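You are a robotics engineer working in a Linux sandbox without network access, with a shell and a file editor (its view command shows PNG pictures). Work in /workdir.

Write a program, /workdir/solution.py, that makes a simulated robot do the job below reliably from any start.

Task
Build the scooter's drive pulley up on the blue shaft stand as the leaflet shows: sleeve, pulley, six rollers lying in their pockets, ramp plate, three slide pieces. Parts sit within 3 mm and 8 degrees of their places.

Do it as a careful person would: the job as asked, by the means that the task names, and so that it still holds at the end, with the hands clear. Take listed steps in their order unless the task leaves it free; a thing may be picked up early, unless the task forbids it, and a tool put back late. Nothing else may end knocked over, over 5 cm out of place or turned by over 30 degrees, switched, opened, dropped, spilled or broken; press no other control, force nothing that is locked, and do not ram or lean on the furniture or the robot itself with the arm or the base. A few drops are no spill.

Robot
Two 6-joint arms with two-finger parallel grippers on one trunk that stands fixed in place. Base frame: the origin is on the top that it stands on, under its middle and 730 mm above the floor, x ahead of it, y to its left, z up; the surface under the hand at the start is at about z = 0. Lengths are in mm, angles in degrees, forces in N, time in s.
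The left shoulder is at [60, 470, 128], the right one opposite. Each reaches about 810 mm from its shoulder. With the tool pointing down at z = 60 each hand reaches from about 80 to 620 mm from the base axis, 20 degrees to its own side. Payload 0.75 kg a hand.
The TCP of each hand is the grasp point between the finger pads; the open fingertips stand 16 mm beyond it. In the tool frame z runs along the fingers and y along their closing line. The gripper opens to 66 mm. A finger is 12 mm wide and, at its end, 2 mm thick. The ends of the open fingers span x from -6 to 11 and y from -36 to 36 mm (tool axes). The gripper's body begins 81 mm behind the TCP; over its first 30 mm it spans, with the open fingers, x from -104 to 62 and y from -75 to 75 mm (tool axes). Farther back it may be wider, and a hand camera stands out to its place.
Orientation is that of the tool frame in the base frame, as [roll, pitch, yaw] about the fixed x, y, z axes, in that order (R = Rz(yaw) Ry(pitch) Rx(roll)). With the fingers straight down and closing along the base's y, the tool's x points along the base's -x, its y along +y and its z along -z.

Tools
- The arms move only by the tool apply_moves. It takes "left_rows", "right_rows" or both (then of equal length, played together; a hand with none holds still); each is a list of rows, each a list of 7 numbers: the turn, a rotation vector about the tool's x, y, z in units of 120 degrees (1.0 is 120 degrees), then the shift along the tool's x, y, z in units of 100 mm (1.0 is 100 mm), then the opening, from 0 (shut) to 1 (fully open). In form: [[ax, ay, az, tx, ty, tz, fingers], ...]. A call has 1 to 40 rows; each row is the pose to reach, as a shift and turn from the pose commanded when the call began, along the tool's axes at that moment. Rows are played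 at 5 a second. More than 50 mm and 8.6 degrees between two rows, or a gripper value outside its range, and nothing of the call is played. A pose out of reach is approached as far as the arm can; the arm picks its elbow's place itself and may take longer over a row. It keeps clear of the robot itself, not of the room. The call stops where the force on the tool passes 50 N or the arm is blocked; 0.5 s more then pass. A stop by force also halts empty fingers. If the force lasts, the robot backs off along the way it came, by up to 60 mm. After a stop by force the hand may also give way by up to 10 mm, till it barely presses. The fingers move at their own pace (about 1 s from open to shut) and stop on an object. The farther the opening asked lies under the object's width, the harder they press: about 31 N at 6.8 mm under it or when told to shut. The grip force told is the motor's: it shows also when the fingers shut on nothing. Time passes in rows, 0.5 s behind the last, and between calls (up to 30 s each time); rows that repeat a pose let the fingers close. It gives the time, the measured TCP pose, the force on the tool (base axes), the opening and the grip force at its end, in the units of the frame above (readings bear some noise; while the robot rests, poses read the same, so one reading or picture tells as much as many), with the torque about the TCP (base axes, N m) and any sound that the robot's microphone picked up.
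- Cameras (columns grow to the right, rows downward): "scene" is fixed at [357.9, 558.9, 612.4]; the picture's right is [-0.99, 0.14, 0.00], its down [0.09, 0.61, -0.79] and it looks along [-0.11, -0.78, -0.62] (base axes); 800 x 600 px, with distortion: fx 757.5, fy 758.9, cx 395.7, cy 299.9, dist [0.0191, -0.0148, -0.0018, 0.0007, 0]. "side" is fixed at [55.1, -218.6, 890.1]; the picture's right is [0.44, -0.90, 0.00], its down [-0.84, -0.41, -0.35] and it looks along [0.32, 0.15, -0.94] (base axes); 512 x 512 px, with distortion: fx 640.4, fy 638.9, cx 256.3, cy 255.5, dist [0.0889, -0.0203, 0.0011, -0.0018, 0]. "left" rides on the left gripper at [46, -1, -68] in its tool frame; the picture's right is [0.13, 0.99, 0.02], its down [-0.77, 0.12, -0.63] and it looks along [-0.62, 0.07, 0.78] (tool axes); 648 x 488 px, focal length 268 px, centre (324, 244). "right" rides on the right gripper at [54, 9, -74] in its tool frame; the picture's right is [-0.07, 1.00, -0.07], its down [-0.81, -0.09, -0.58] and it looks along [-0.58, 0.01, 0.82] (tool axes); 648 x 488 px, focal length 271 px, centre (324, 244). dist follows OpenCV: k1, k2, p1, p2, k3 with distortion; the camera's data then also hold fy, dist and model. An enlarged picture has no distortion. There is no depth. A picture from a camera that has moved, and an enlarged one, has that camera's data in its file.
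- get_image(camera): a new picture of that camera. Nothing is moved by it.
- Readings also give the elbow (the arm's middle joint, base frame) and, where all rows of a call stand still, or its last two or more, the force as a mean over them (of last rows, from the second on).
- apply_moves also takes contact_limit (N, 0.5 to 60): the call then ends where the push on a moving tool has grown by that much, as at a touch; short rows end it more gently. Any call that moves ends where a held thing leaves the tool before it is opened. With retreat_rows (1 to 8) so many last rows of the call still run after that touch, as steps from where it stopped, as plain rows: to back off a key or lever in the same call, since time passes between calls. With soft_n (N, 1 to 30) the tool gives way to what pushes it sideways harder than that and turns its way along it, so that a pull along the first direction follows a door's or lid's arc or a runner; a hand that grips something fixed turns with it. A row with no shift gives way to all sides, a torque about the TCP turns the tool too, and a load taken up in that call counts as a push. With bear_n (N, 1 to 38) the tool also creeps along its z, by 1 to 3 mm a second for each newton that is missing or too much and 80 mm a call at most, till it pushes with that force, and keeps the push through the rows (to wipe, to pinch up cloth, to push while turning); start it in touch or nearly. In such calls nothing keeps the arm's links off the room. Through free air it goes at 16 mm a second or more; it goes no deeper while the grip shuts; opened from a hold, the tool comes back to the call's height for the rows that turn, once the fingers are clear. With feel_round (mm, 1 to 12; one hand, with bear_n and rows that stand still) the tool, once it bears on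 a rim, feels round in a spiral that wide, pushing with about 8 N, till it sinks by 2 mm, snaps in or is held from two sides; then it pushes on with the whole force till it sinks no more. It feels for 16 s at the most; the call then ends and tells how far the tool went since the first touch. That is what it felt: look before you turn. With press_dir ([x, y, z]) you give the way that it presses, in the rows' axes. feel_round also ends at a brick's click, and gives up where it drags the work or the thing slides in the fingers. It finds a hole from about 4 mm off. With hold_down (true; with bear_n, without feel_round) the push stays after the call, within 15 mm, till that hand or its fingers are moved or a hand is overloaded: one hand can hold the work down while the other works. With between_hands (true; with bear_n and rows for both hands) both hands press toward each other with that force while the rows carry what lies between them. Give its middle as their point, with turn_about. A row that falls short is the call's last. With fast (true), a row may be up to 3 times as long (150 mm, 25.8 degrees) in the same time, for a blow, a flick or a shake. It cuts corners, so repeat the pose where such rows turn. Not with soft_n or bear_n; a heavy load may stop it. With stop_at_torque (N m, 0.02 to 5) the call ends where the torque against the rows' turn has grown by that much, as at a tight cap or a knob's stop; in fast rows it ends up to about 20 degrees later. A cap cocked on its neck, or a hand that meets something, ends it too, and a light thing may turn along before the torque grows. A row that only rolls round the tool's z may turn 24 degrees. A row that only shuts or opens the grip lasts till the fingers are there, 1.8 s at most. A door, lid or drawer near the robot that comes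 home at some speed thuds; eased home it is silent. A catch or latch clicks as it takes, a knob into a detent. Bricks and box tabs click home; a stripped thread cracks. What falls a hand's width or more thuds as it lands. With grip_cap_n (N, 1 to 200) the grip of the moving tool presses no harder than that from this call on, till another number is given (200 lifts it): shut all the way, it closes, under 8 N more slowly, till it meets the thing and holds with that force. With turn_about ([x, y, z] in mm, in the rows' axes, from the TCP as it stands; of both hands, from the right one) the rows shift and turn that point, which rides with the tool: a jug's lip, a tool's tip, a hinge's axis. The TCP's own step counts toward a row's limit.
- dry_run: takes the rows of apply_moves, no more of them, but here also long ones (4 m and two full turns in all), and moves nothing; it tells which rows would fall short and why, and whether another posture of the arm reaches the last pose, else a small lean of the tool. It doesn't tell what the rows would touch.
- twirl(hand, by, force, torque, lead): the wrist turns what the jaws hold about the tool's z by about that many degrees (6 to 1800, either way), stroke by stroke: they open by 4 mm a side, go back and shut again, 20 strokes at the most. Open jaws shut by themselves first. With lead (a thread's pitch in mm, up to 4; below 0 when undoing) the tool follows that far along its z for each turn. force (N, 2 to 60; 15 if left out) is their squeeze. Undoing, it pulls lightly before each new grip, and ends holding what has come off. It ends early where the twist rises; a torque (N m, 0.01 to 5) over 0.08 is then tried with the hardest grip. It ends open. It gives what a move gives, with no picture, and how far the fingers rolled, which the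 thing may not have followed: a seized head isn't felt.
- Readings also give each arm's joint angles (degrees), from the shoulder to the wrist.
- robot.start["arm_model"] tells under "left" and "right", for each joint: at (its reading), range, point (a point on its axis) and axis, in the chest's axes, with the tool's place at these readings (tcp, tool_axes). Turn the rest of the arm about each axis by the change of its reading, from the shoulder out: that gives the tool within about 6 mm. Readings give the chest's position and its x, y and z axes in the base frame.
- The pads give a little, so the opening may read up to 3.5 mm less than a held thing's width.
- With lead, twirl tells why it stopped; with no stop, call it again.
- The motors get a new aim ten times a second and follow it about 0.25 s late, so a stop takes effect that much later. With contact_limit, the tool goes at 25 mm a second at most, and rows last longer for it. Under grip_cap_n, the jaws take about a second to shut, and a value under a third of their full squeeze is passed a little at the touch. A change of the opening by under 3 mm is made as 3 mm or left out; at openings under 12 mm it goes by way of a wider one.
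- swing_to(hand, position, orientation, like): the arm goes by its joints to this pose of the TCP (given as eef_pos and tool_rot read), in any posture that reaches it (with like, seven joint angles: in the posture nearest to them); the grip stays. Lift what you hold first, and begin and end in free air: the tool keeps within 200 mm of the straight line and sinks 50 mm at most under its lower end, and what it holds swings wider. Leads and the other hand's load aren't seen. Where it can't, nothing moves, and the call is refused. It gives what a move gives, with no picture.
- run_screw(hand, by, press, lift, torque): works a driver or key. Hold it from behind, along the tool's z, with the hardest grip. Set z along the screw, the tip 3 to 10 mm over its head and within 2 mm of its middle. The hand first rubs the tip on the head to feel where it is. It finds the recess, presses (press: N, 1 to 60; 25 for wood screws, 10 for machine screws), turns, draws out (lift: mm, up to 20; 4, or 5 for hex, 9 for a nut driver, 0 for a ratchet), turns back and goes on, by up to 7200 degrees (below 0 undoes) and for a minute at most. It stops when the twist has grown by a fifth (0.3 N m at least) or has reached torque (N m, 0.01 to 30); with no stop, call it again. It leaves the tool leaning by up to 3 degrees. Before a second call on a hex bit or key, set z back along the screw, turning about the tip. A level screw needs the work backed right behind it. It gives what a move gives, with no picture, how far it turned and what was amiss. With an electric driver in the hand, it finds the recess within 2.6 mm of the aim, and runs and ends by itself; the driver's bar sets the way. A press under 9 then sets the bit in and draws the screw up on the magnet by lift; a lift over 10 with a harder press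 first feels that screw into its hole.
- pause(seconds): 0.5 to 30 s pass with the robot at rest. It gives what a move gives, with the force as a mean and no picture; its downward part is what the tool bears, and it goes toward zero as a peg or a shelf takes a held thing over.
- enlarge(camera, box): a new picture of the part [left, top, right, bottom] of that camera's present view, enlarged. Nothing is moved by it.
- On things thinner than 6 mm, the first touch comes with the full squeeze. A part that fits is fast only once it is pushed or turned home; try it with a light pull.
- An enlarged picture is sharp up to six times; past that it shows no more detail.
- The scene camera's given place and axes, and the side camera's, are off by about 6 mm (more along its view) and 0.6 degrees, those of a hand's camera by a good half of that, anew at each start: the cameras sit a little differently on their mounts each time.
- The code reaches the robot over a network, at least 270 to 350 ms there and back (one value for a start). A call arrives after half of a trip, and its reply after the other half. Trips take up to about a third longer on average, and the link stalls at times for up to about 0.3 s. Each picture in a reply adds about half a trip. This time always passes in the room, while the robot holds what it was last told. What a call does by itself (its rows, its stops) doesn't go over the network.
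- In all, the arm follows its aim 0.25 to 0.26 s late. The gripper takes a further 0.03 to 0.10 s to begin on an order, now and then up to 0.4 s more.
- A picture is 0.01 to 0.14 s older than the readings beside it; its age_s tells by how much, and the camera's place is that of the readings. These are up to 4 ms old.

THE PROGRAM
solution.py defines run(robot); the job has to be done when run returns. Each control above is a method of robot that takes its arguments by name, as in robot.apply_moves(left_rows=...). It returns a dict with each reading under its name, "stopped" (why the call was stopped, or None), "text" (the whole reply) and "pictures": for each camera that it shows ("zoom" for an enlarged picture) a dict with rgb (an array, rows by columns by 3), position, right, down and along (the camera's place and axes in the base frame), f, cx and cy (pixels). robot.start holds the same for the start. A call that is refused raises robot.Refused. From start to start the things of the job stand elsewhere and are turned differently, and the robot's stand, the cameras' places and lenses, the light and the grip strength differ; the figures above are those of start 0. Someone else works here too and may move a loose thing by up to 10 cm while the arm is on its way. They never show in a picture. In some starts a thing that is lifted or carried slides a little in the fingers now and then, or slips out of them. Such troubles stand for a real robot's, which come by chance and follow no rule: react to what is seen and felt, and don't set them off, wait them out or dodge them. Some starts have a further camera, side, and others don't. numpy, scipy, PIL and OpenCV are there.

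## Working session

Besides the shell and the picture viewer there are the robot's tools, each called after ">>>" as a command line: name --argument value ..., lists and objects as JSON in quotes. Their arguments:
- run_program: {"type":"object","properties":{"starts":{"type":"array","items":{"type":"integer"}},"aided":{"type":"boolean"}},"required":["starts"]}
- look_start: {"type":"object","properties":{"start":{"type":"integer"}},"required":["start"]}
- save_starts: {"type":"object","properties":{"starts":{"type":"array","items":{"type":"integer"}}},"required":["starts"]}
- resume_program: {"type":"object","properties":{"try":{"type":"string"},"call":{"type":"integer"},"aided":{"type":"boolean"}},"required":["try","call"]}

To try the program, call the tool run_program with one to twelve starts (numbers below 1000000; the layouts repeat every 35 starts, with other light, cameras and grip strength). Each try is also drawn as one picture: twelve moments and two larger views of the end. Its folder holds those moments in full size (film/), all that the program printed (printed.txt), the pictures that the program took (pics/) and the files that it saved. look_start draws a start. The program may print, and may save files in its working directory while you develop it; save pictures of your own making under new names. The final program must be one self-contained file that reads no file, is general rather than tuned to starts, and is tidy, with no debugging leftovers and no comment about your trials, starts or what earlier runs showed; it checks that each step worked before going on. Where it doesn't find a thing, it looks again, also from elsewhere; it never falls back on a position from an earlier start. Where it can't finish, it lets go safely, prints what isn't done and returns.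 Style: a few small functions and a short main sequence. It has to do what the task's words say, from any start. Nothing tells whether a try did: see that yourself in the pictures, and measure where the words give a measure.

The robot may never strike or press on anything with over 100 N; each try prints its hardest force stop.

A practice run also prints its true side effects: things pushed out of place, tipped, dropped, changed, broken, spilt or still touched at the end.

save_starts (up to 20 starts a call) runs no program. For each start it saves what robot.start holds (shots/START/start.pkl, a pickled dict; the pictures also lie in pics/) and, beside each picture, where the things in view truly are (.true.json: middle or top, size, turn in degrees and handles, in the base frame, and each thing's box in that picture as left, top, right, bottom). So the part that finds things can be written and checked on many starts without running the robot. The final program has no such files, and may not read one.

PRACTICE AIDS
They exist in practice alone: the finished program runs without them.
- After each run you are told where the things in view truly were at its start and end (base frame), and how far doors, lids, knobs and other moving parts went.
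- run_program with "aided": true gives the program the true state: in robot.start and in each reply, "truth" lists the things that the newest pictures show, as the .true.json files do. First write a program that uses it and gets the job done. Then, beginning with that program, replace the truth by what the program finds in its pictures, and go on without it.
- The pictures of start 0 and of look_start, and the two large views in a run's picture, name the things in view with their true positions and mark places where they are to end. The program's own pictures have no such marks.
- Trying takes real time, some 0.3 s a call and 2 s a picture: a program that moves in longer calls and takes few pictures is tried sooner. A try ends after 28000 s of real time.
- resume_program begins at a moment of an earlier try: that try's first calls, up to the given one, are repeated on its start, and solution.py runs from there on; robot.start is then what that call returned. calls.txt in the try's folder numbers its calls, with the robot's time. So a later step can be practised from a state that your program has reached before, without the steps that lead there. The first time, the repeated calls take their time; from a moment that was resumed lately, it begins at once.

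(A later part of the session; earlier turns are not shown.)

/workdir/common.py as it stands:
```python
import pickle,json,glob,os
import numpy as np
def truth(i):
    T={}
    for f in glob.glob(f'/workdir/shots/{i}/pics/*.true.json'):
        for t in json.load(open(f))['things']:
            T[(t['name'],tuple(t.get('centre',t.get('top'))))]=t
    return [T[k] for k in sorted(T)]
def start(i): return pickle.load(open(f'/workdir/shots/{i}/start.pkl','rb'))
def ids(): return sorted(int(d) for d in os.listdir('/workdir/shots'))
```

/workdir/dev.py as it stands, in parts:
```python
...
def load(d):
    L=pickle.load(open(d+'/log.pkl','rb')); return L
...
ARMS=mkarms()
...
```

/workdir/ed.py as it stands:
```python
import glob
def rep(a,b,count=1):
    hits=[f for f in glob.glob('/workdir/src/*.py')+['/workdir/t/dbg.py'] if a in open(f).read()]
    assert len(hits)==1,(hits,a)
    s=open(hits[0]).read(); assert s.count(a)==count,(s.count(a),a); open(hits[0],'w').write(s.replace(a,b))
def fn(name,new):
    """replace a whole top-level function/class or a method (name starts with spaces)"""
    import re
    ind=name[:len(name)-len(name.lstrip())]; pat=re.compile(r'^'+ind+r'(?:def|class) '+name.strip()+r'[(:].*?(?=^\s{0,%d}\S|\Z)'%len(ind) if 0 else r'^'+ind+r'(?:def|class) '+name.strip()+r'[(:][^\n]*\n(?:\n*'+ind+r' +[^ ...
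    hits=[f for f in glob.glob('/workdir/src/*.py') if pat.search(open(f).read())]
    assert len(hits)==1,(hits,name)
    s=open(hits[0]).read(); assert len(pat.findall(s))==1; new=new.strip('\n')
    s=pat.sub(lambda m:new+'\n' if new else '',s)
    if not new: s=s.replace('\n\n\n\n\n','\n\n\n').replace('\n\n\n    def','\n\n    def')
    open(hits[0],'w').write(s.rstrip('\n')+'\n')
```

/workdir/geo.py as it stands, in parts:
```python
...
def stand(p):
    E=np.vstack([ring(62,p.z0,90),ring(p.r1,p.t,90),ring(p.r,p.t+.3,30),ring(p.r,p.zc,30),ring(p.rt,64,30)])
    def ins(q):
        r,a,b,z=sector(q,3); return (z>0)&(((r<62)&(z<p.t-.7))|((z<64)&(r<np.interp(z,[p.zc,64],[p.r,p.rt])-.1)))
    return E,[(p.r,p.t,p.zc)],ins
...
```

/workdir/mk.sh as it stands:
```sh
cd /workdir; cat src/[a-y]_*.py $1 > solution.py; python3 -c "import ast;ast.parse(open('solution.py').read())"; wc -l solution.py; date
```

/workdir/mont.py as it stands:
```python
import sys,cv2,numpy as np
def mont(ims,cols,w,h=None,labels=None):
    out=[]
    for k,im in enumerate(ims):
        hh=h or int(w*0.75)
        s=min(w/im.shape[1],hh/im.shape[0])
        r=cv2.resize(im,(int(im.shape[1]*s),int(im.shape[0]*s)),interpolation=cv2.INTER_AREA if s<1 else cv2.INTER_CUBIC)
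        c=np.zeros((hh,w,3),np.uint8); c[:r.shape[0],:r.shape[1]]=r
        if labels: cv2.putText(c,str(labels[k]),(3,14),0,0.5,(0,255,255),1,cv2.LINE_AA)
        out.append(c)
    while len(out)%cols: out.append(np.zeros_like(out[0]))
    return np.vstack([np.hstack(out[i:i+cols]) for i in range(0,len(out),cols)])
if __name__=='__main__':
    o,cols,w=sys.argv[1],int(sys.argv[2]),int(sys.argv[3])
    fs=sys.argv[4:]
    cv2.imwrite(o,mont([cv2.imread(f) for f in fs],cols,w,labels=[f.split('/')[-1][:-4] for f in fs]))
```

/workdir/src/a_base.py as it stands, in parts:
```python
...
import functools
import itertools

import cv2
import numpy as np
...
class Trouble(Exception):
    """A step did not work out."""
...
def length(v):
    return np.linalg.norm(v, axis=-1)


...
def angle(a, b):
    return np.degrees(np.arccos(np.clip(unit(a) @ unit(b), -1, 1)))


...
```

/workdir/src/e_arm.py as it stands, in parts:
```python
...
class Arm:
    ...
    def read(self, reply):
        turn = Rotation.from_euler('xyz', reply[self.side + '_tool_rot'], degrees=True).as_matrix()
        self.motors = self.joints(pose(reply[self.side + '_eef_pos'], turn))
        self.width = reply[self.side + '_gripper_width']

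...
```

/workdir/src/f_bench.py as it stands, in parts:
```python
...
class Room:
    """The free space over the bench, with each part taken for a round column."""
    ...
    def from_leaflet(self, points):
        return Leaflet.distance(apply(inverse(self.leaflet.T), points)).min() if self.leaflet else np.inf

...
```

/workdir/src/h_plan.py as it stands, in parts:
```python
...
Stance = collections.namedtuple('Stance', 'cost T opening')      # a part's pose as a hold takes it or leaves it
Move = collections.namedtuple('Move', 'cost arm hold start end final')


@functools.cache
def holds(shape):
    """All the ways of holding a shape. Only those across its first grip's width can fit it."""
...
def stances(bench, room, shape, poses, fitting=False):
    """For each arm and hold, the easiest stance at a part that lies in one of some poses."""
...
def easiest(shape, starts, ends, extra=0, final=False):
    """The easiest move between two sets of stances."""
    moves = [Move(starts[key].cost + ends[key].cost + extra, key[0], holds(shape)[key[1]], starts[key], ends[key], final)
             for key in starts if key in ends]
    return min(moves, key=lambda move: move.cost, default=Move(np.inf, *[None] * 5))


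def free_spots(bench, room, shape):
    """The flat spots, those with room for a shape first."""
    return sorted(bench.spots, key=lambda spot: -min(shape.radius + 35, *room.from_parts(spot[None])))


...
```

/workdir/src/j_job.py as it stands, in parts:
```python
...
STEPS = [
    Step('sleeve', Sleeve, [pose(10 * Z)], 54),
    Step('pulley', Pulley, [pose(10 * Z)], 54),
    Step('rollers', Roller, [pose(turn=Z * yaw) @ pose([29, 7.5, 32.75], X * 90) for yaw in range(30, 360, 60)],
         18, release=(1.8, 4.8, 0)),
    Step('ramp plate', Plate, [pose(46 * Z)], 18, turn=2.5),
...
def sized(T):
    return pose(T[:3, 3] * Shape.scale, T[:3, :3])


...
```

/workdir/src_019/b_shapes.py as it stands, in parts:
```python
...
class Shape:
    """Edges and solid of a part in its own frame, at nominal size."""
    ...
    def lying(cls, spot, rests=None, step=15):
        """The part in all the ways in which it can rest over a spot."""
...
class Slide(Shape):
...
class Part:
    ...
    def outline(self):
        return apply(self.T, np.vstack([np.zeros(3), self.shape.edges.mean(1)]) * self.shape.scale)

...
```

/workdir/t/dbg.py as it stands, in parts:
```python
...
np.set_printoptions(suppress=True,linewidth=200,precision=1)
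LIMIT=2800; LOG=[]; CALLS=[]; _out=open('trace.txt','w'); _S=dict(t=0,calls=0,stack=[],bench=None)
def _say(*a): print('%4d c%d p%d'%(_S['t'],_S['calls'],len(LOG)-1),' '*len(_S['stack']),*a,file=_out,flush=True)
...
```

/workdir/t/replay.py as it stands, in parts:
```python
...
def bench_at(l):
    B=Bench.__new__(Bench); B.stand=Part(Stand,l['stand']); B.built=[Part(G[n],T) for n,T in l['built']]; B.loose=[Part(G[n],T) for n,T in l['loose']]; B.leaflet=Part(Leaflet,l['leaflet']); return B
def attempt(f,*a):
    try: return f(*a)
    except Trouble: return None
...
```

```bash
cd /workdir && cat t/p1.py | head -20; cat > t/p2.py <<'E'
__name__='x'; exec(open('/workdir/t/replay.py').read())
exec(os.environ.get('X',''))
for a in sys.argv[1:]:
    r,s,i=a.split(':'); L=load(f'runs/{r}_start{s}'); l=L[int(i)]; Shape.scale=l['scale']; holds.cache_clear(); B=bench_at(l); B.arms=list(ARMS.values()); B.spots=[np.array([135,0,B.level])]
    n,T,_=l['fits'][-1]; part=min(B.loose,key=lambda p:length(p.centre-T[:3,3])); part.T=T; step=[s for s in STEPS if s.shape is part.shape][0]
    print(a,'up in part',T[2,:3],'leaflet',Room(B).from_leaflet(part.outline()))
    seats=[sized(x) for x in step.seats if not any(np.allclose(sized(x),p.T) for p in B.built)]
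    for regrip in (4,6,8,12):
        t0=time.time(); here=stances(B,Room(B),part.shape,[part.T]); m=attempt(plan,B,part,seats,regrip)
        if not m: print(len(here),'no plan'); break
        print(len(here),f'{m.arm.side} final={m.final} cost {m.cost:.1f}={m.start.cost:.1f}+{m.end.cost:.1f} w {m.hold.width:.0f} open {m.start.opening:.0f} lean {angle((m.start.T@m.hold.T)[:3,2],-Z):.0f},{angle((m.end.T@m.hold.T)[:3,2],-Z):.0f}',m.end.T[2,:3],'%.0fs'%(time.time()-t0))
        if m.final: break
        part.T=m.end.T
E
python3 t/p2.py 019:27:178 019:24:113 019:22:105; X='Slide.grips+=[(Y,13,5*Z+1.5*X,[5,2]),(X,11,5*Z+1.6*X,[5,2])]' python3 t/p2.py 019:27:178 019:24:113 019:22:105
```

```text
exec(open("/workdir/dev.py").read())
SH={'drive':Pulley,'gold':Plate,'red r':Roller,'steel':Sleeve,'black':Slide}
def bench_of(i):
    class R: start=common.start(i)
    B=Bench(R); tr=common.truth(i); get=lambda n:[t for t in tr if n in t['name']]
    Shape.scale=get('board')[0]['size'][0]/500; holds.cache_clear()
    foot=lambda t:np.r_[t['centre'][:2],t['foot_top_z'][0]]
    B.stand=Part(Stand,pose(foot(get('stand')[0]))); t=get('leaflet')[0]; B.leaflet=Part(Leaflet,pose(foot(t),Z*(t['yaw']+90))@pose(X*-96.5))
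    for n,sh in SH.items():
        for t in get(n): B.loose+=turned_about(sh.lying(foot(t),[sh.rests[4 if sh is Slide and t['tilt']>30 else 0]])[0],Z,[t['yaw']+90*(sh is Roller)])
    B.spots=grid([125],[0],[B.level]); return B
if __name__=='__main__':
  for i in map(int,sys.argv[1:]):
    B=bench_of(i); out=[]; t0=time.time()
    for step in STEPS:
        seats=[sized(s) for s in step.seats]
        while seats:
            part=next_part(B,step.shape); ss=[seats[0]@pose(turn=Z*y) for y in range(0,60,15)] if step.shape is Pulley else seats; o=step.shape.__name__[:3]
            for rg in (4,6,8,12):
                try: m=plan(B,part,[s@pose(step.release) for s in ss],rg)
019:27:178 up in part [ 0.04  0.65 -0.76] leaflet 2.46900323478387
8 no plan
019:24:113 up in part [-0.02  1.    0.01] leaflet -0.5343048452710859
2 left final=False cost 21.2=3.6+2.8 w 15 open 22 lean 20,27 [0.   0.99 0.12] 5s
32 right final=False cost 12.8=2.3+4.0 w 15 open 27 lean 33,50 [0. 0. 1.] 1s
60 left final=True cost 0.5=0.0+0.5 w 20 open 32 lean 0,0 [0. 0. 1.] 0s
019:22:105 up in part [-0.02  0.97  0.22] leaflet 4.671314303501245
24 left final=False cost 16.0=0.6+0.2 w 15 open 27 lean 13,7 [0.   0.99 0.12] 5s
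32 left final=False cost 13.1=2.3+4.4 w 15 open 27 lean 33,50 [0. 0. 1.] 1s
74 left final=True cost 0.5=0.0+0.5 w 20 open 32 lean 0,0 [0. 0. 1.] 0s
019:27:178 up in part [ 0.04  0.65 -0.76] leaflet 2.46900323478387
30 no plan
019:24:113 up in part [-0.02  1.    0.01] leaflet -0.5343048452710859
6 left final=False cost 16.8=0.7+1.3 w 11 open 23 lean 20,27 [0.   0.99 0.12] 8s
66 right final=False cost 12.8=2.3+4.0 w 15 open 27 lean 33,50 [0. 0. 1.] 2s
82 left final=True cost 0.5=0.0+0.5 w 20 open 32 lean 0,0 [0. 0. 1.] 0s
019:22:105 up in part [-0.02  0.97  0.22] leaflet 4.671314303501245
39 left final=False cost 16.0=0.6+0.2 w 15 open 27 lean 13,7 [0.   0.99 0.12] 8s
45 left final=False cost 13.1=2.3+4.4 w 15 open 27 lean 33,50 [0. 0. 1.] 2s
100 left final=True cost 0.5=0.0+0.5 w 20 open 32 lean 0,0 [0. 0. 1.] 0s
```

```bash
cd /workdir && cat > t/p3.py <<'E'
__name__='x'; exec(open('/workdir/t/replay.py').read())
exec(os.environ.get('X',''))
L=load('runs/019_start27'); l=L[178]; Shape.scale=l['scale']; B=bench_at(l); B.arms=list(ARMS.values()); B.loose=[]
for spot in ([135,0],[150,-75],[345,-30]):
    spot=np.r_[spot,B.level]; room=Room(B); print(spot)
    S=[[stances(B,room,Slide,[r.T]) for r in Slide.lying(spot,[up],30)] for up in Slide.rests]
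    print(np.array([[min(easiest(Slide,a,b).cost for a in A for b in Bs) for Bs in S] for A in S]).round())
E
python3 t/p3.py
```

```text
[135.     0.    -5.04]
[[ 0. inf  7.  7.  6.  6.]
 [inf  1.  9. inf 13. 13.]
 [ 7.  9.  0. inf 10. 10.]
 [ 7. inf inf  0. 11. 11.]
 [ 6. 13. 10. 11.  0. inf]
 [ 6. 13. 10. 11. inf  0.]]
[150.   -75.    -5.04]
[[ 0. inf  7.  7.  6.  6.]
 [inf  1.  9. inf 13. 13.]
 [ 7.  9.  0. inf 10. 10.]
 [ 7. inf inf  0. 11. 11.]
 [ 6. 13. 10. 11.  0. inf]
 [ 6. 13. 10. 11. inf  0.]]
[345.   -30.    -5.04]
[[ 0. inf  7.  7.  6.  6.]
 [inf  1.  9. inf 13. 13.]
 [ 7.  9.  0. inf 10. 10.]
 [ 7. inf inf  0. 11. 11.]
 [ 6. 13. 10. 11.  0. inf]
 [ 6. 13. 10. 11. inf  0.]]
```

```bash
cd /workdir && sed -i "s/if not m: print(len(here),'no plan'); break/if not m: print(len(here),'no plan',*[(a.side[0],round(holds(Slide)[k].width),holds(Slide)[k].T[:3,2].round(1),(s.T@holds(Slide)[k].T)[:3,2].round(1),round(s.cost)) for (a,k),s in here.items()][:12],sep='\\\\n'); break/" t/p2.py; python3 t/p2.py 019:27:178;  X='Slide.grips+=[(Y,13,5*Z+1.5*X,[5,2]),(X,11,5*Z+1.6*X,[5,2])]' python3 t/p2.py 019:27:178 | tail -4; python3 - <<'E'
exec(open("/workdir/dev.py").read())
l=load('runs/019_start27')[178]; print(l['fits'][-1][1])
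E
```

```text
019:27:178 up in part [ 0.04  0.65 -0.76] leaflet 2.46900323478387
8
no plan
('l', 14, array([-0., -0.,  1.]), array([ 0.5,  0.4, -0.8]), 5)
('r', 14, array([-0., -0.,  1.]), array([ 0.5,  0.4, -0.8]), 5)
('l', 14, array([-0. , -0.2,  1. ]), array([ 0.4,  0.3, -0.9]), 4)
('l', 14, array([-0. , -0.3,  0.9]), array([ 0.3,  0.2, -0.9]), 3)
('l', 14, array([ 0., -0.,  1.]), array([ 0.5,  0.4, -0.8]), 5)
('r', 14, array([ 0., -0.,  1.]), array([ 0.5,  0.4, -0.8]), 5)
('l', 14, array([ 0. , -0.3,  0.9]), array([ 0.3,  0.2, -0.9]), 3)
('l', 14, array([ 0. , -0.2,  1. ]), array([ 0.4,  0.3, -0.9]), 4)
('l', 10, array([-0., -0.,  1.]), array([ 0.5,  0.4, -0.8]), 3)
('r', 10, array([-0., -0.,  1.]), array([ 0.5,  0.4, -0.8]), 3)
('l', 10, array([-0., -0.,  1.]), array([ 0.5,  0.4, -0.8]), 3)
('r', 10, array([-0., -0.,  1.]), array([ 0.5,  0.4, -0.8]), 3)
[[ -0.52   0.66   0.54 473.3 ]
 [  0.86   0.37   0.36  89.46]
 [  0.04   0.65  -0.76  10.09]
 [  0.     0.     0.     1.  ]]
```

```bash
cd /workdir && cat > t/p3.py <<'E'
__name__='x'; exec(open('/workdir/t/replay.py').read())
exec(os.environ.get('X',''))
L=load('runs/019_start27'); l=L[178]; Shape.scale=l['scale']; B=bench_at(l); B.arms=list(ARMS.values()); B.loose=[]
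spot=np.r_[135,0,B.level]; room=Room(B); here=stances(B,room,Slide,[l['fits'][-1][1]])
S=[[stances(B,room,Slide,[r.T]) for r in Slide.lying(spot,[up],30)] for up in Slide.rests]
print([min(easiest(Slide,here,b).cost for b in Bs) for Bs in S])
for s in STEPS[-1].seats: there=stances(B,room,Slide,[B.stand.T@sized(s)],True); print(len(there),np.array([[easiest(Slide,b,there).cost for b in Bs] for Bs in S[:1]]).round())
print(np.array([[easiest(Slide,here,b).cost for b in S[1]]]+[[min(easiest(Slide,a,b).cost for b in S[k]) for a in S[1]] for k in (2,4,5)]).round())
for k in (2,4,5): print(np.array([[min(easiest(Slide,a,b).cost for b in S[j]) for a in S[k]] for j in (1,0)]).round())
E
python3 t/p3.py
```

```text
[inf, np.float64(4.518987221288086), inf, inf, inf, inf]
99 [[1. 1. 1. 2. 2. 2. 2. 2. 2. 2. 1. 1.]]
51 [[3. 3. 1. 2. 2. 2. 2. 2. 2. 5. 1. 3.]]
102 [[1. 1. 1. 2. 2. 2. 2. 2. 2. 2. 1. 1.]]
[[ 5.  5.  5.  5.  5.  5.  5. inf  5.  5.  5. inf]
 [inf inf inf inf  9. inf inf inf inf inf inf inf]
 [inf 13. inf inf inf inf inf inf inf inf inf inf]
 [inf inf inf inf inf inf inf 13. inf inf inf inf]]
[[inf inf inf inf  9. 12. inf inf inf inf inf inf]
 [inf inf inf inf inf inf inf inf inf inf  7.  9.]]
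[[inf inf inf inf inf inf inf 13. inf inf inf inf]
 [inf  6.  6. inf inf inf inf inf inf inf inf inf]]
[[inf 13. inf inf inf inf inf inf inf inf inf inf]
 [inf inf inf inf inf inf inf  6.  6. inf inf inf]]
```

```bash
cd /workdir && cat > /tmp/e.py <<'E'
from ed import *
fn('plan','''
def detour(bench, room, shape, rests, here, there, regrip):
    """The first move of the easiest way between two sets of stances that sets the part down, maybe several times."""
    spot = free_spots(bench, room, shape)[0]
    stops = [stances(bench, room, shape, [rest.T]) for rest in shape.lying(spot, rests, 30)]
    hops = np.array([[easiest(shape, stop, other, regrip).cost for other in [*stops, there]] for stop in stops])
    onward = hops[:, -1]
    for _ in range(4):
        onward = (hops + [*onward, 0]).min(1)
    return min((easiest(shape, here, *pair) for pair in zip(stops, onward)), key=COST)


def plan(bench, part, seats, regrip):
    """The next move that brings a part to one of the seats: straight there, or to a spot for another grip or hand."""
    shape, room = part.shape, Room(bench, part)
    here = stances(bench, Room(bench), shape, [part.T])
    there = stances(bench, room, shape, [bench.stand.T @ seat for seat in seats], fitting=True)
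    best = easiest(shape, here, there, final=True)
    if here and there and best.cost > regrip + min(map(COST, here.values())) + min(map(COST, there.values())):
        best = min(best, detour(bench, room, shape, shape.rests[:1], here, there, regrip), key=COST)
        if best.cost > 2 * regrip + 8:
            best = min(best, detour(bench, room, shape, shape.rests, here, there, regrip), key=COST)
    if not best.arm:
        raise Trouble('no hand can take it and fit it')
    return best
''')
rep("return min(moves, key=lambda move: move.cost, default","return min(moves, key=COST, default")
rep("""'cost arm hold start end final')
""","""'cost arm hold start end final')
COST = operator.attrgetter('cost')
""")
rep("import itertools\n","import itertools\nimport operator\n")
E
python3 -c "exec(open('/tmp/e.py').read())"; sed -i 's/for regrip in (4,6,8,12):/for regrip in (4,6,8,12,20):/' t/p2.py; python3 t/p2.py 019:27:178 019:24:113 019:22:105; sed -i 's/^LIMIT=2800/LIMIT=3300/' t/dbg.py; sh mk.sh t/dbg.py; cat t/fake.py | head -5; timeout 400 python3 t/e2.py 019:17 | tail -12
```

```text
019:27:178 up in part [ 0.04  0.65 -0.76] leaflet 2.46900323478387
8 left final=False cost 41.2=3.7+0.9 w 14 open 26 lean 30,10 [ 0.  0. -1.] 5s
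23 right final=False cost 38.6=7.2+4.4 w 19 open 31 lean 50,40 [-1.  0.  0.] 5s
44 left final=False cost 25.0=0.0+0.5 w 19 open 31 lean 0,0 [-1.  0.  0.] 5s
51 right final=False cost 20.5=2.6+4.0 w 19 open 31 lean 40,50 [0. 0. 1.] 1s
56 left final=True cost 1.9=0.5+1.5 w 19 open 31 lean 10,10 [0. 0. 1.] 0s
019:24:113 up in part [-0.02  1.    0.01] leaflet -0.5343048452710859
2 left final=False cost 21.2=3.6+2.8 w 15 open 22 lean 20,27 [0.   0.99 0.12] 5s
32 right final=False cost 12.8=2.3+4.0 w 15 open 27 lean 33,50 [0. 0. 1.] 1s
60 left final=True cost 0.5=0.0+0.5 w 20 open 32 lean 0,0 [0. 0. 1.] 0s
019:22:105 up in part [-0.02  0.97  0.22] leaflet 4.671314303501245
24 left final=False cost 16.0=0.6+0.2 w 15 open 27 lean 13,7 [0.   0.99 0.12] 5s
32 left final=False cost 13.1=2.3+4.4 w 15 open 27 lean 33,50 [0. 0. 1.] 1s
74 left final=True cost 0.5=0.0+0.5 w 20 open 32 lean 0,0 [0. 0. 1.] 0s
1566 solution.py
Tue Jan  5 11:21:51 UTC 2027
# kinematic stand-in to catch plain errors
import sys; sys.path.insert(0,'/workdir')
import numpy as np,common
from scipy.spatial.transform import Rotation as Ro
class Fake:
17 107 slide  2 3 yaw err -0.5 0.10 0.10 0.32(2.1 0.1 4)  6s
```

>>> run_program --starts '[27,25,28,29,30,31,32,33,34,40,41,42]' --aided true

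```text
start 27: the program ran to its end; ended at 2717 s after 691 calls; force stops 0; side effects: none; picture: runs/020_start27/film.png
truly, at the start (base frame, mm): blue shaft stand middle [249.0, 58.0, 30.0], turned 103.0 degrees; steel sleeve middle [348.0, 35.0, 17.0], turned -143.0 degrees; drive pulley middle [259.0, 222.0, 20.0], turned -14.0 degrees; gold ramp plate middle [417.0, -76.0, 6.0], turned -98.0 degrees; red roller middle [291.0, -33.0, 9.0], turned 4.0 degrees; red roller middle [298.0, -59.0, 9.0], turned 2.0 degrees; red roller middle [297.0, -126.0, 9.0], turned -11.0 degrees; red roller middle [236.0, -45.0, 9.0], turned 5.0 degrees; red roller middle [238.0, -83.0, 9.0], turned 4.0 degrees; red roller middle [241.0, -129.0, 9.0], turned 4.0 degrees; black slide piece middle [330.0, 269.0, 11.0], turned -79.0 degrees; black slide piece middle [459.0, 139.0, 3.0], turned 30.0 degrees; black slide piece middle [481.0, 101.0, 7.0], turned 121.0 degrees; pulley parts board middle [321.0, 72.0, 2.0], turned -86.0 degrees; pulley leaflet middle [591.0, 83.0, 125.0], turned -86.0 degrees
truly, at the end (base frame, mm): blue shaft stand middle [249.0, 58.0, 30.0], turned 103.0 degrees; steel sleeve middle [249.0, 57.0, 28.0], turned 135.0 degrees; drive pulley middle [249.0, 57.0, 32.0], turned 5.0 degrees; gold ramp plate middle [248.0, 58.0, 51.0], turned 5.0 degrees; red roller middle [272.0, 73.0, 31.0], turned 36.0 degrees; red roller middle [247.0, 84.0, 31.0], turned 98.0 degrees; red roller middle [224.0, 67.0, 31.0], turned -30.0 degrees; red roller middle [273.0, 45.0, 31.0], turned 158.0 degrees; red roller middle [251.0, 30.0, 31.0], turned 101.0 degrees; red roller middle [226.0, 42.0, 31.0], turned 30.0 degrees; black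 slide piece middle [287.0, 61.0, 46.0], turned 5.0 degrees; black slide piece middle [226.0, 89.0, 46.0], turned 126.0 degrees; black slide piece middle [233.0, 22.0, 46.0], turned -115.0 degrees; red checked napkin middle [210.0, -620.0, 17.0], its own corners [[66.0, -639.0, 10.0], [197.0, -701.0, -7.0], [341.0, -673.0, -7.0], [269.0, -499.0, -7.0]], 27% lying open; pulley leaflet middle [591.0, 83.0, 125.0], turned -86.0 degrees
pulley: it has slipped out of the fingers
slide pieces: it is no longer where it was
slide pieces: it is no longer where it was
The pulley is built.

start 25: the program ran to its end; ended at 1695 s after 489 calls; force stops 0; side effects: none; picture: runs/020_start25/film.png
truly, at the start (base frame, mm): blue shaft stand middle [245.0, 12.0, 36.0], turned -83.0 degrees; steel sleeve middle [410.0, 1.0, 15.0], turned 176.0 degrees; drive pulley middle [190.0, 169.0, 27.0], turned -90.0 degrees; gold ramp plate middle [343.0, -131.0, 12.0], turned 32.0 degrees; red roller middle [268.0, 155.0, 15.0], turned 146.0 degrees; red roller middle [224.0, -127.0, 15.0], turned 15.0 degrees; red roller middle [219.0, -184.0, 15.0], turned -166.0 degrees; red roller middle [156.0, -74.0, 15.0], turned 13.0 degrees; red roller middle [160.0, -148.0, 15.0], turned 2.0 degrees; red roller middle [216.0, -97.0, 15.0], turned 2.0 degrees; black slide piece middle [162.0, -197.0, 16.0], turned -88.0 degrees; black slide piece middle [366.0, -50.0, 16.0], turned 7.0 degrees; black slide piece middle [402.0, 175.0, 9.0], turned -98.0 degrees; pulley leaflet middle [533.0, 23.0, 130.0], turned -88.0 degrees; pulley parts board middle [250.0, 11.0, 7.0], turned -88.0 degrees
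truly, at the end (base frame, mm): blue shaft stand middle [245.0, 12.0, 36.0], turned -83.0 degrees; steel sleeve middle [245.0, 11.0, 34.0], turned -96.0 degrees; drive pulley middle [245.0, 11.0, 38.0], turned 2.0 degrees; gold ramp plate middle [245.0, 11.0, 58.0], turned 3.0 degrees; red roller middle [270.0, 26.0, 38.0], turned -147.0 degrees; red roller middle [247.0, -17.0, 38.0], turned -88.0 degrees; red roller middle [220.0, 24.0, 38.0], turned -29.0 degrees; red roller middle [244.0, 40.0, 38.0], turned -88.0 degrees; red roller middle [222.0, -4.0, 38.0], turned -144.0 degrees; red roller middle [270.0, -1.0, 38.0], turned -28.0 degrees; black slide piece middle [224.0, 45.0, 53.0], turned 121.0 degrees; black slide piece middle [227.0, -24.0, 53.0], turned -117.0 degrees; black slide piece middle [285.0, 13.0, 53.0], turned 2.0 degrees; pulley leaflet middle [533.0, 23.0, 130.0], turned -88.0 degrees
pulley: it has slipped out of the fingers
pulley: the stand is no longer where it was
The pulley is built.

start 28: the program ran to its end; ended at 1622 s after 467 calls; force stops 0; side effects: none; picture: runs/020_start28/film.png
truly, at the start (base frame, mm): blue shaft stand middle [293.0, 58.0, 37.0], turned -79.0 degrees; steel sleeve middle [472.0, 201.0, 15.0], turned 94.0 degrees; drive pulley middle [300.0, 255.0, 27.0], turned 58.0 degrees; gold ramp plate middle [402.0, -108.0, 11.0], turned -146.0 degrees; red roller middle [261.0, -73.0, 14.0], turned -173.0 degrees; red roller middle [300.0, -111.0, 14.0], turned 1.0 degrees; red roller middle [381.0, 148.0, 14.0], turned 78.0 degrees; red roller middle [221.0, -76.0, 14.0], turned -177.0 degrees; red roller middle [223.0, -126.0, 14.0], turned -177.0 degrees; red roller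 middle [225.0, -175.0, 14.0], turned -177.0 degrees; black slide piece middle [449.0, 19.0, 16.0], turned 143.0 degrees; black slide piece middle [274.0, -193.0, 16.0], turned 104.0 degrees; black slide piece middle [432.0, 165.0, 16.0], turned 24.0 degrees; pulley parts board middle [317.0, 37.0, 7.0], turned -88.0 degrees; pulley leaflet middle [599.0, 48.0, 129.0], turned -88.0 degrees
truly, at the end (base frame, mm): blue shaft stand middle [293.0, 58.0, 37.0], turned -79.0 degrees; steel sleeve middle [293.0, 57.0, 35.0], turned 60.0 degrees; drive pulley middle [292.0, 57.0, 39.0], turned -124.0 degrees; gold ramp plate middle [292.0, 57.0, 59.0], turned 116.0 degrees; red roller middle [269.0, 73.0, 39.0], turned 141.0 degrees; red roller middle [266.0, 44.0, 39.0], turned -155.0 degrees; red roller middle [318.0, 70.0, 39.0], turned 27.0 degrees; red roller middle [316.0, 42.0, 39.0], turned -36.0 degrees; red roller middle [293.0, 86.0, 39.0], turned 86.0 degrees; red roller middle [290.0, 29.0, 39.0], turned -94.0 degrees; black slide piece middle [274.0, 95.0, 54.0], turned 117.0 degrees; black slide piece middle [270.0, 23.0, 54.0], turned -124.0 degrees; black slide piece middle [333.0, 54.0, 54.0], turned -4.0 degrees; red checked napkin middle [184.0, -651.0, 21.0], its own corners [[40.0, -665.0, 14.0], [168.0, -732.0, -2.0], [313.0, -708.0, -3.0], [247.0, -532.0, -3.0]], 27% lying open; pulley leaflet middle [599.0, 48.0, 129.0], turned -88.0 degrees
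slide pieces: it is no longer where it was
The pulley is built.

start 29: the program ran to its end; ended at 1810 s after 495 calls; force stops 0; side effects: none; picture: runs/020_start29/film.png
truly, at the start (base frame, mm): blue shaft stand middle [305.0, 81.0, 31.0], turned -103.0 degrees; steel sleeve middle [435.0, 214.0, 17.0], turned 64.0 degrees; drive pulley middle [247.0, 242.0, 21.0], turned 18.0 degrees; gold ramp plate middle [448.0, -93.0, 6.0], turned 59.0 degrees; red roller middle [282.0, -22.0, 9.0], turned 4.0 degrees; red roller middle [303.0, -60.0, 9.0], turned 8.0 degrees; red roller middle [289.0, -110.0, 9.0], turned -6.0 degrees; red roller middle [224.0, -26.0, 9.0], turned -171.0 degrees; red roller middle [229.0, -87.0, 9.0], turned -172.0 degrees; red roller middle [232.0, -122.0, 9.0], turned 4.0 degrees; black slide piece middle [468.0, 107.0, 3.0], turned 148.0 degrees; black slide piece middle [391.0, 196.0, 11.0], turned -135.0 degrees; black slide piece middle [472.0, 155.0, 3.0], turned 162.0 degrees; pulley parts board middle [312.0, 87.0, 2.0], turned -86.0 degrees; pulley leaflet middle [594.0, 109.0, 125.0], turned -86.0 degrees
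truly, at the end (base frame, mm): blue shaft stand middle [305.0, 81.0, 31.0], turned -103.0 degrees; steel sleeve middle [305.0, 80.0, 29.0], turned 170.0 degrees; drive pulley middle [305.0, 80.0, 33.0], turned 1.0 degrees; gold ramp plate middle [305.0, 81.0, 52.0], turned -120.0 degrees; red roller middle [280.0, 93.0, 33.0], turned -29.0 degrees; red roller middle [305.0, 107.0, 33.0], turned 91.0 degrees; red roller middle [306.0, 52.0, 33.0], turned -89.0 degrees; red roller middle [329.0, 95.0, 33.0], turned -149.0 degrees; red roller middle [330.0, 66.0, 33.0], turned 151.0 degrees; red roller middle [281.0, 65.0, 33.0], turned -152.0 degrees; black slide piece middle [285.0, 115.0, 48.0], turned 120.0 degrees; black slide piece middle [285.0, 45.0, 48.0], turned -119.0 degrees; black slide piece middle [345.0, 81.0, 48.0], turned 0.0 degrees; red checked napkin middle [206.0, -605.0, 16.0], its own corners [[63.0, -626.0, 9.0], [194.0, -687.0, -7.0], [338.0, -658.0, -8.0], [265.0, -484.0, -8.0]], 27% lying open; pulley leaflet middle [594.0, 109.0, 125.0], turned -86.0 degrees; pulley parts board middle [312.0, 87.0, 2.0], turned -86.0 degrees
slide pieces: it is no longer where it was
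The pulley is built.

start 30: the program ran to its end; ended at 1549 s after 440 calls; force stops 0; side effects: none; picture: runs/020_start30/film.png
truly, at the start (base frame, mm): blue shaft stand middle [307.0, 85.0, 33.0], turned -82.0 degrees; steel sleeve middle [456.0, 61.0, 20.0], turned 155.0 degrees; drive pulley middle [260.0, 241.0, 23.0], turned -151.0 degrees; gold ramp plate middle [447.0, -117.0, 9.0], turned -76.0 degrees; red roller middle [294.0, -4.0, 12.0], turned 17.0 degrees; red roller middle [300.0, -61.0, 12.0], turned 5.0 degrees; red roller middle [304.0, -107.0, 12.0], turned 5.0 degrees; red roller middle [234.0, 8.0, 12.0], turned 3.0 degrees; red roller middle [259.0, -56.0, 12.0], turned 11.0 degrees; red roller middle [247.0, -131.0, 12.0], turned -6.0 degrees; black slide piece middle [393.0, 78.0, 14.0], turned -81.0 degrees; black slide piece middle [378.0, 183.0, 14.0], turned -172.0 degrees; black slide piece middle [396.0, -6.0, 14.0], turned 127.0 degrees; pulley parts board middle [324.0, 92.0, 5.0], turned -85.0 degrees; pulley leaflet middle [603.0, 80.0, 128.0], turned -86.0 degrees
truly, at the end (base frame, mm): blue shaft stand middle [307.0, 85.0, 33.0], turned -82.0 degrees; steel sleeve middle [307.0, 85.0, 31.0], turned 31.0 degrees; drive pulley middle [307.0, 85.0, 35.0], turned -120.0 degrees; gold ramp plate middle [306.0, 85.0, 54.0], turned 1.0 degrees; red roller middle [283.0, 71.0, 35.0], turned -150.0 degrees; red roller middle [329.0, 72.0, 35.0], turned 149.0 degrees; red roller middle [283.0, 99.0, 35.0], turned 151.0 degrees; red roller middle [307.0, 113.0, 35.0], turned -88.0 degrees; red roller middle [307.0, 57.0, 35.0], turned -90.0 degrees; red roller middle [331.0, 99.0, 35.0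], turned 30.0 degrees; black slide piece middle [287.0, 118.0, 49.0], turned 121.0 degrees; black slide piece middle [288.0, 51.0, 49.0], turned -119.0 degrees; black slide piece middle [345.0, 85.0, 49.0], turned 1.0 degrees; red checked napkin middle [212.0, -608.0, 20.0], its own corners [[68.0, -628.0, 13.0], [199.0, -690.0, -4.0], [343.0, -662.0, -4.0], [271.0, -487.0, -4.0]], 27% lying open; pulley parts board middle [324.0, 92.0, 5.0], turned -85.0 degrees; pulley leaflet middle [603.0, 80.0, 128.0], turned -86.0 degrees
The pulley is built.

start 31: the program ran to its end; ended at 1661 s after 473 calls; force stops 0; side effects: none; picture: runs/020_start31/film.png
truly, at the start (base frame, mm): blue shaft stand middle [245.0, -3.0, 38.0], turned -98.0 degrees; steel sleeve middle [279.0, 119.0, 24.0], turned 149.0 degrees; drive pulley middle [178.0, 162.0, 28.0], turned 72.0 degrees; gold ramp plate middle [367.0, -173.0, 13.0], turned -40.0 degrees; red roller middle [204.0, -112.0, 16.0], turned 24.0 degrees; red roller middle [369.0, 52.0, 16.0], turned -155.0 degrees; red roller middle [224.0, -217.0, 16.0], turned -7.0 degrees; red roller middle [163.0, -107.0, 16.0], turned 6.0 degrees; red roller middle [201.0, -157.0, 16.0], turned 13.0 degrees; red roller middle [173.0, -217.0, 16.0], turned -7.0 degrees; black slide piece middle [170.0, -168.0, 18.0], turned -81.0 degrees; black slide piece middle [409.0, -25.0, 10.0], turned -41.0 degrees; black slide piece middle [345.0, 224.0, 18.0], turned 70.0 degrees; pulley leaflet middle [529.0, 38.0, 132.0], turned -84.0 degrees; pulley parts board middle [248.0, 9.0, 9.0], turned -84.0 degrees
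truly, at the end (base frame, mm): blue shaft stand middle [245.0, -3.0, 38.0], turned -98.0 degrees; steel sleeve middle [245.0, -2.0, 36.0], turned -57.0 degrees; drive pulley middle [245.0, -3.0, 40.0], turned -117.0 degrees; gold ramp plate middle [245.0, -3.0, 60.0], turned 123.0 degrees; red roller middle [219.0, 11.0, 40.0], turned 154.0 degrees; red roller middle [270.0, -16.0, 40.0], turned 153.0 degrees; red roller middle [244.0, 26.0, 40.0], turned 93.0 degrees; red roller middle [222.0, -18.0, 40.0], turned -147.0 degrees; red roller middle [246.0, -31.0, 40.0], turned -82.0 degrees; red roller middle [269.0, 12.0, 40.0], turned 34.0 degrees; black slide piece middle [223.0, 31.0, 55.0], turned 123.0 degrees; black slide piece middle [226.0, -38.0, 55.0], turned -117.0 degrees; black slide piece middle [285.0, -1.0, 55.0], turned 3.0 degrees; pulley leaflet middle [529.0, 38.0, 132.0], turned -84.0 degrees
rollers: it is no longer where it was
rollers: it sits askew in the fingers
The pulley is built.

start 32: the program ran to its end; ended at 1701 s after 485 calls; force stops 0; side effects: none; picture: runs/020_start32/film.png
truly, at the start (base frame, mm): blue shaft stand middle [263.0, 97.0, 37.0], turned -84.0 degrees; steel sleeve middle [381.0, 291.0, 24.0], turned -173.0 degrees; drive pulley middle [265.0, 220.0, 28.0], turned -100.0 degrees; gold ramp plate middle [423.0, -148.0, 14.0], turned 39.0 degrees; red roller middle [288.0, -36.0, 17.0], turned -166.0 degrees; red roller middle [292.0, -66.0, 17.0], turned -9.0 degrees; red roller middle [295.0, -146.0, 17.0], turned -10.0 degrees; red roller middle [248.0, -21.0, 17.0], turned -9.0 degrees; red roller middle [214.0, -101.0, 17.0], turned -5.0 degrees; red roller middle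 [236.0, -131.0, 17.0], turned -3.0 degrees; black slide piece middle [483.0, 95.0, 11.0], turned -37.0 degrees; black slide piece middle [416.0, 168.0, 18.0], turned -7.0 degrees; black slide piece middle [476.0, 51.0, 11.0], turned -58.0 degrees; pulley parts board middle [322.0, 68.0, 9.0], turned -88.0 degrees; pulley leaflet middle [604.0, 78.0, 133.0], turned -88.0 degrees
truly, at the end (base frame, mm): blue shaft stand middle [264.0, 97.0, 37.0], turned -84.0 degrees; steel sleeve middle [263.0, 97.0, 35.0], turned -85.0 degrees; drive pulley middle [263.0, 96.0, 39.0], turned -113.0 degrees; gold ramp plate middle [264.0, 96.0, 58.0], turned 128.0 degrees; red roller middle [287.0, 86.0, 39.0], turned -21.0 degrees; red roller middle [267.0, 69.0, 39.0], turned 96.0 degrees; red roller middle [284.0, 113.0, 39.0], turned 39.0 degrees; red roller middle [259.0, 123.0, 39.0], turned -84.0 degrees; red roller middle [241.0, 78.0, 39.0], turned 37.0 degrees; red roller middle [238.0, 106.0, 39.0], turned 158.0 degrees; black slide piece middle [240.0, 127.0, 54.0], turned 128.0 degrees; black slide piece middle [301.0, 102.0, 54.0], turned 7.0 degrees; black slide piece middle [249.0, 61.0, 54.0], turned -112.0 degrees; red checked napkin middle [188.0, -620.0, 24.0], its own corners [[44.0, -635.0, 17.0], [173.0, -701.0, 1.0], [317.0, -678.0, 0.0], [251.0, -501.0, 0.0]], 27% lying open; pulley leaflet middle [604.0, 78.0, 133.0], turned -88.0 degrees; pulley parts board middle [322.0, 68.0, 9.0], turned -88.0 degrees
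The pulley is built.

start 33: the program ran to its end; ended at 2143 s after 582 calls; force stops 0; side effects: none; picture: runs/020_start33/film.png
truly, at the start (base frame, mm): blue shaft stand middle [318.0, 70.0, 35.0], turned -71.0 degrees; steel sleeve middle [375.0, 265.0, 22.0], turned -125.0 degrees; drive pulley middle [257.0, 226.0, 26.0], turned 41.0 degrees; gold ramp plate middle [452.0, -92.0, 11.0], turned -13.0 degrees; red roller middle [256.0, -68.0, 14.0], turned -6.0 degrees; red roller middle [388.0, 21.0, 14.0], turned 6.0 degrees; red roller middle [315.0, -128.0, 14.0], turned 13.0 degrees; red roller middle [412.0, 109.0, 14.0], turned -124.0 degrees; red roller middle [254.0, -99.0, 14.0], turned -167.0 degrees; red roller middle [258.0, -135.0, 14.0], turned -173.0 degrees; black slide piece middle [303.0, -33.0, 16.0], turned -83.0 degrees; black slide piece middle [424.0, 231.0, 16.0], turned 80.0 degrees; black slide piece middle [307.0, -96.0, 16.0], turned -86.0 degrees; pulley parts board middle [328.0, 76.0, 7.0], turned -83.0 degrees; pulley leaflet middle [609.0, 110.0, 130.0], turned -83.0 degrees
truly, at the end (base frame, mm): blue shaft stand middle [317.0, 71.0, 35.0], turned -71.0 degrees; steel sleeve middle [317.0, 71.0, 33.0], turned 109.0 degrees; drive pulley middle [317.0, 71.0, 37.0], turned 139.0 degrees; gold ramp plate middle [317.0, 71.0, 57.0], turned -102.0 degrees; red roller middle [290.0, 77.0, 37.0], turned 169.0 degrees; red roller middle [344.0, 65.0, 37.0], turned -11.0 degrees; red roller middle [325.0, 45.0, 37.0], turned -72.0 degrees; red roller middle [334.0, 93.0, 37.0], turned -132.0 degrees; red roller middle [299.0, 50.0, 37.0], turned -131.0 degrees; red roller middle [308.0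, 98.0, 37.0], turned 109.0 degrees; black slide piece middle [287.0, 97.0, 52.0], turned 139.0 degrees; black slide piece middle [354.0, 84.0, 52.0], turned 19.0 degrees; black slide piece middle [309.0, 32.0, 52.0], turned -101.0 degrees; red checked napkin middle [253.0, -621.0, 21.0], its own corners [[111.0, -648.0, 14.0], [245.0, -703.0, -2.0], [387.0, -668.0, -3.0], [306.0, -497.0, -3.0]], 27% lying open; pulley leaflet middle [609.0, 110.0, 130.0], turned -83.0 degrees; pulley parts board middle [328.0, 76.0, 7.0], turned -83.0 degrees
sleeve: it is no longer where it was
rollers: the fingers missed it
rollers: the fingers missed it
The pulley is built.

start 34: the program ran to its end; ended at 2055 s after 554 calls; force stops 0; side effects: none; picture: runs/020_start34/film.png
truly, at the start (base frame, mm): blue shaft stand middle [332.0, 65.0, 34.0], turned -107.0 degrees; steel sleeve middle [463.0, 62.0, 21.0], turned 150.0 degrees; drive pulley middle [292.0, 216.0, 24.0], turned -78.0 degrees; gold ramp plate middle [390.0, -62.0, 9.0], turned -101.0 degrees; red roller middle [310.0, -51.0, 13.0], turned -179.0 degrees; red roller middle [310.0, -99.0, 13.0], turned -179.0 degrees; red roller middle [291.0, -154.0, 13.0], turned -169.0 degrees; red roller middle [252.0, -36.0, 13.0], turned 175.0 degrees; red roller middle [252.0, -100.0, 13.0], turned -179.0 degrees; red roller middle [251.0, -165.0, 13.0], turned 175.0 degrees; black slide piece middle [430.0, -137.0, 14.0], turned 47.0 degrees; black slide piece middle [444.0, 252.0, 14.0], turned 100.0 degrees; black slide piece middle [414.0, 17.0, 14.0], turned -88.0 degrees; pulley parts board middle [347.0, 56.0, 5.0], turned -89.0 degrees; pulley leaflet middle [623.0, 87.0,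 128.0], turned -85.0 degrees
truly, at the end (base frame, mm): blue shaft stand middle [332.0, 65.0, 34.0], turned -107.0 degrees; steel sleeve middle [333.0, 65.0, 32.0], turned 52.0 degrees; drive pulley middle [333.0, 65.0, 36.0], turned 118.0 degrees; gold ramp plate middle [333.0, 64.0, 56.0], turned 118.0 degrees; red roller middle [334.0, 94.0, 36.0], turned -92.0 degrees; red roller middle [332.0, 36.0, 36.0], turned 88.0 degrees; red roller middle [309.0, 80.0, 36.0], turned 149.0 degrees; red roller middle [357.0, 49.0, 36.0], turned 148.0 degrees; red roller middle [358.0, 79.0, 36.0], turned -152.0 degrees; red roller middle [307.0, 52.0, 36.0], turned -152.0 degrees; black slide piece middle [312.0, 31.0, 51.0], turned -122.0 degrees; black slide piece middle [373.0, 64.0, 51.0], turned -2.0 degrees; black slide piece middle [314.0, 100.0, 51.0], turned 118.0 degrees; red checked napkin middle [229.0, -625.0, 20.0], its own corners [[86.0, -644.0, 12.0], [217.0, -706.0, -4.0], [361.0, -678.0, -4.0], [289.0, -503.0, -4.0]], 27% lying open; pulley leaflet middle [623.0, 87.0, 128.0], turned -85.0 degrees; pulley parts board middle [347.0, 56.0, 5.0], turned -89.0 degrees
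rollers: it is no longer where it was
The pulley is built.

start 40: the program ran to its end; ended at 1428 s after 421 calls; force stops 0; side effects: none; picture: runs/020_start40/film.png
truly, at the start (base frame, mm): blue shaft stand middle [318.0, 0.0, 38.0], turned -86.0 degrees; steel sleeve middle [462.0, 44.0, 25.0], turned 24.0 degrees; drive pulley middle [333.0, 233.0, 29.0], turned 156.0 degrees; gold ramp plate middle [426.0, -193.0, 13.0], turned -40.0 degrees; red roller middle [291.0, -85.0, 16.0], turned 110.0 degrees; red roller middle [288.0, -134.0, 16.0], turned -4.0 degrees; red roller middle [284.0, -184.0, 17.0], turned -18.0 degrees; red roller middle [232.0, -81.0, 16.0], turned -4.0 degrees; red roller middle [225.0, -108.0, 16.0], turned 175.0 degrees; red roller middle [225.0, -180.0, 16.0], turned 0.0 degrees; black slide piece middle [386.0, 109.0, 18.0], turned -148.0 degrees; black slide piece middle [502.0, 129.0, 10.0], turned -117.0 degrees; black slide piece middle [434.0, 213.0, 18.0], turned -18.0 degrees; pulley parts board middle [337.0, 20.0, 9.0], turned -94.0 degrees; pulley leaflet middle [620.0, 2.0, 132.0], turned -94.0 degrees
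truly, at the end (base frame, mm): blue shaft stand middle [319.0, 0.0, 38.0], turned -86.0 degrees; steel sleeve middle [319.0, 0.0, 36.0], turned 122.0 degrees; drive pulley middle [319.0, 0.0, 40.0], turned -127.0 degrees; gold ramp plate middle [319.0, -1.0, 60.0], turned 113.0 degrees; red roller middle [322.0, 28.0, 40.0], turned -98.0 degrees; red roller middle [293.0, -12.0, 40.0], turned -159.0 degrees; red roller middle [296.0, 19.0, 40.0], turned -36.0 degrees; red roller middle [342.0, -18.0, 40.0], turned 143.0 degrees; red roller middle [316.0, -28.0, 40.0], turned -96.0 degrees; red roller middle [345.0, 11.0, 40.0], turned 24.0 degrees; black slide piece middle [303.0, 37.0, 56.0], turned 112.0 degrees; black slide piece middle [359.0, -5.0, 56.0], turned -8.0 degrees; black slide piece middle [294.0, -32.0, 56.0], turned -127.0 degrees; red checked napkin middle [134.0, -650.0, 23.0], its own corners [[-11.0, -650.0, 16.0], [110.0, -729.0, 0.0], [257.0, -721.0, -1.0], [209.0, -538.0, -1.0]], 27% lying open
The pulley is built.

start 41: the program ran to its end; ended at 1866 s after 517 calls; force stops 0; side effects: none; picture: runs/020_start41/film.png
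truly, at the start (base frame, mm): blue shaft stand middle [323.0, 96.0, 31.0], turned 54.0 degrees; steel sleeve middle [420.0, 19.0, 18.0], turned 154.0 degrees; drive pulley middle [249.0, 250.0, 22.0], turned 142.0 degrees; gold ramp plate middle [371.0, -110.0, 7.0], turned 126.0 degrees; red roller middle [299.0, -55.0, 10.0], turned -1.0 degrees; red roller middle [293.0, -118.0, 10.0], turned 3.0 degrees; red roller middle [300.0, -169.0, 10.0], turned 177.0 degrees; red roller middle [243.0, -54.0, 10.0], turned -1.0 degrees; red roller middle [240.0, -82.0, 10.0], turned 4.0 degrees; red roller middle [241.0, -139.0, 10.0], turned 9.0 degrees; black slide piece middle [494.0, 53.0, 4.0], turned 42.0 degrees; black slide piece middle [493.0, 213.0, 4.0], turned -28.0 degrees; black slide piece middle [458.0, -120.0, 11.0], turned 169.0 degrees; pulley parts board middle [339.0, 48.0, 2.0], turned -91.0 degrees; pulley leaflet middle [621.0, 43.0, 126.0], turned -91.0 degrees
truly, at the end (base frame, mm): blue shaft stand middle [324.0, 96.0, 31.0], turned 54.0 degrees; steel sleeve middle [323.0, 96.0, 29.0], turned 174.0 degrees; drive pulley middle [323.0, 96.0, 33.0], turned -122.0 degrees; gold ramp plate middle [323.0, 96.0, 52.0], turned -2.0 degrees; red roller middle [347.0, 108.0, 32.0], turned 30.0 degrees; red roller middle [300.0, 110.0, 32.0], turned 146.0 degrees; red roller middle [324.0, 123.0, 33.0], turned 88.0 degrees; red roller middle [322.0, 68.0, 32.0], turned -90.0 degrees; red roller middle [299.0, 83.0, 33.0], turned -152.0 degrees; red roller middle [346.0, 81.0, 33.0], turned -29.0 degrees; black slide piece middle [305.0, 130.0, 47.0], turned 118.0 degrees; black slide piece middle [362.0, 94.0, 47.0], turned -2.0 degrees; black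 slide piece middle [302.0, 63.0, 47.0], turned -122.0 degrees; red checked napkin middle [168.0, -631.0, 17.0], its own corners [[24.0, -638.0, 10.0], [149.0, -712.0, -6.0], [294.0, -696.0, -7.0], [238.0, -516.0, -7.0]], 27% lying open
rollers: it is no longer where it was
The pulley is built.

start 42: the program ran to its end; ended at 1749 s after 491 calls; force stops 0; side effects: none; picture: runs/020_start42/film.png
truly, at the start (base frame, mm): blue shaft stand middle [292.0, 38.0, 37.0], turned -85.0 degrees; steel sleeve middle [456.0, 143.0, 24.0], turned -28.0 degrees; drive pulley middle [294.0, 192.0, 27.0], turned 3.0 degrees; gold ramp plate middle [428.0, -63.0, 13.0], turned 116.0 degrees; red roller middle [315.0, -48.0, 16.0], turned 15.0 degrees; red roller middle [318.0, -112.0, 16.0], turned 2.0 degrees; red roller middle [312.0, -178.0, 16.0], turned -1.0 degrees; red roller middle [424.0, 96.0, 16.0], turned -53.0 degrees; red roller middle [275.0, -98.0, 16.0], turned -162.0 degrees; red roller middle [263.0, -160.0, 16.0], turned 2.0 degrees; black slide piece middle [458.0, 203.0, 18.0], turned 29.0 degrees; black slide piece middle [260.0, -67.0, 18.0], turned 91.0 degrees; black slide piece middle [389.0, 257.0, 18.0], turned -30.0 degrees; pulley parts board middle [351.0, 39.0, 9.0], turned -88.0 degrees; pulley leaflet middle [626.0, 32.0, 132.0], turned -88.0 degrees
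truly, at the end (base frame, mm): blue shaft stand middle [289.0, 45.0, 37.0], turned -87.0 degrees; steel sleeve middle [288.0, 45.0, 35.0], turned -32.0 degrees; drive pulley middle [288.0, 45.0, 39.0], turned 110.0 degrees; gold ramp plate middle [289.0, 45.0, 58.0], turned -130.0 degrees; red roller middle [309.0, 28.0, 39.0], turned -43.0 degrees; red roller middle [266.0, 62.0, 39.0], turned -43.0 degrees; red roller middle [263.0, 35.0, 39.0], turned -162.0 degrees; red roller middle [313.0, 55.0, 39.0], turned 19.0 degrees; red roller middle [292.0, 71.0, 39.0], turned 77.0 degrees; red roller middle [284.0, 17.0, 39.0], turned 79.0 degrees; black slide piece middle [275.0, 81.0, 53.0], turned 110.0 degrees; black slide piece middle [264.0, 15.0, 53.0], turned -130.0 degrees; black slide piece middle [327.0, 38.0, 53.0], turned -10.0 degrees; red checked napkin middle [212.0, -648.0, 24.0], its own corners [[68.0, -661.0, 16.0], [197.0, -729.0, 0.0], [341.0, -706.0, 0.0], [277.0, -529.0, 0.0]], 27% lying open
sleeve: it is no longer where it was
sleeve: it has slipped out of the fingers
ramp plate: the fingers missed it
The pulley is built.
```

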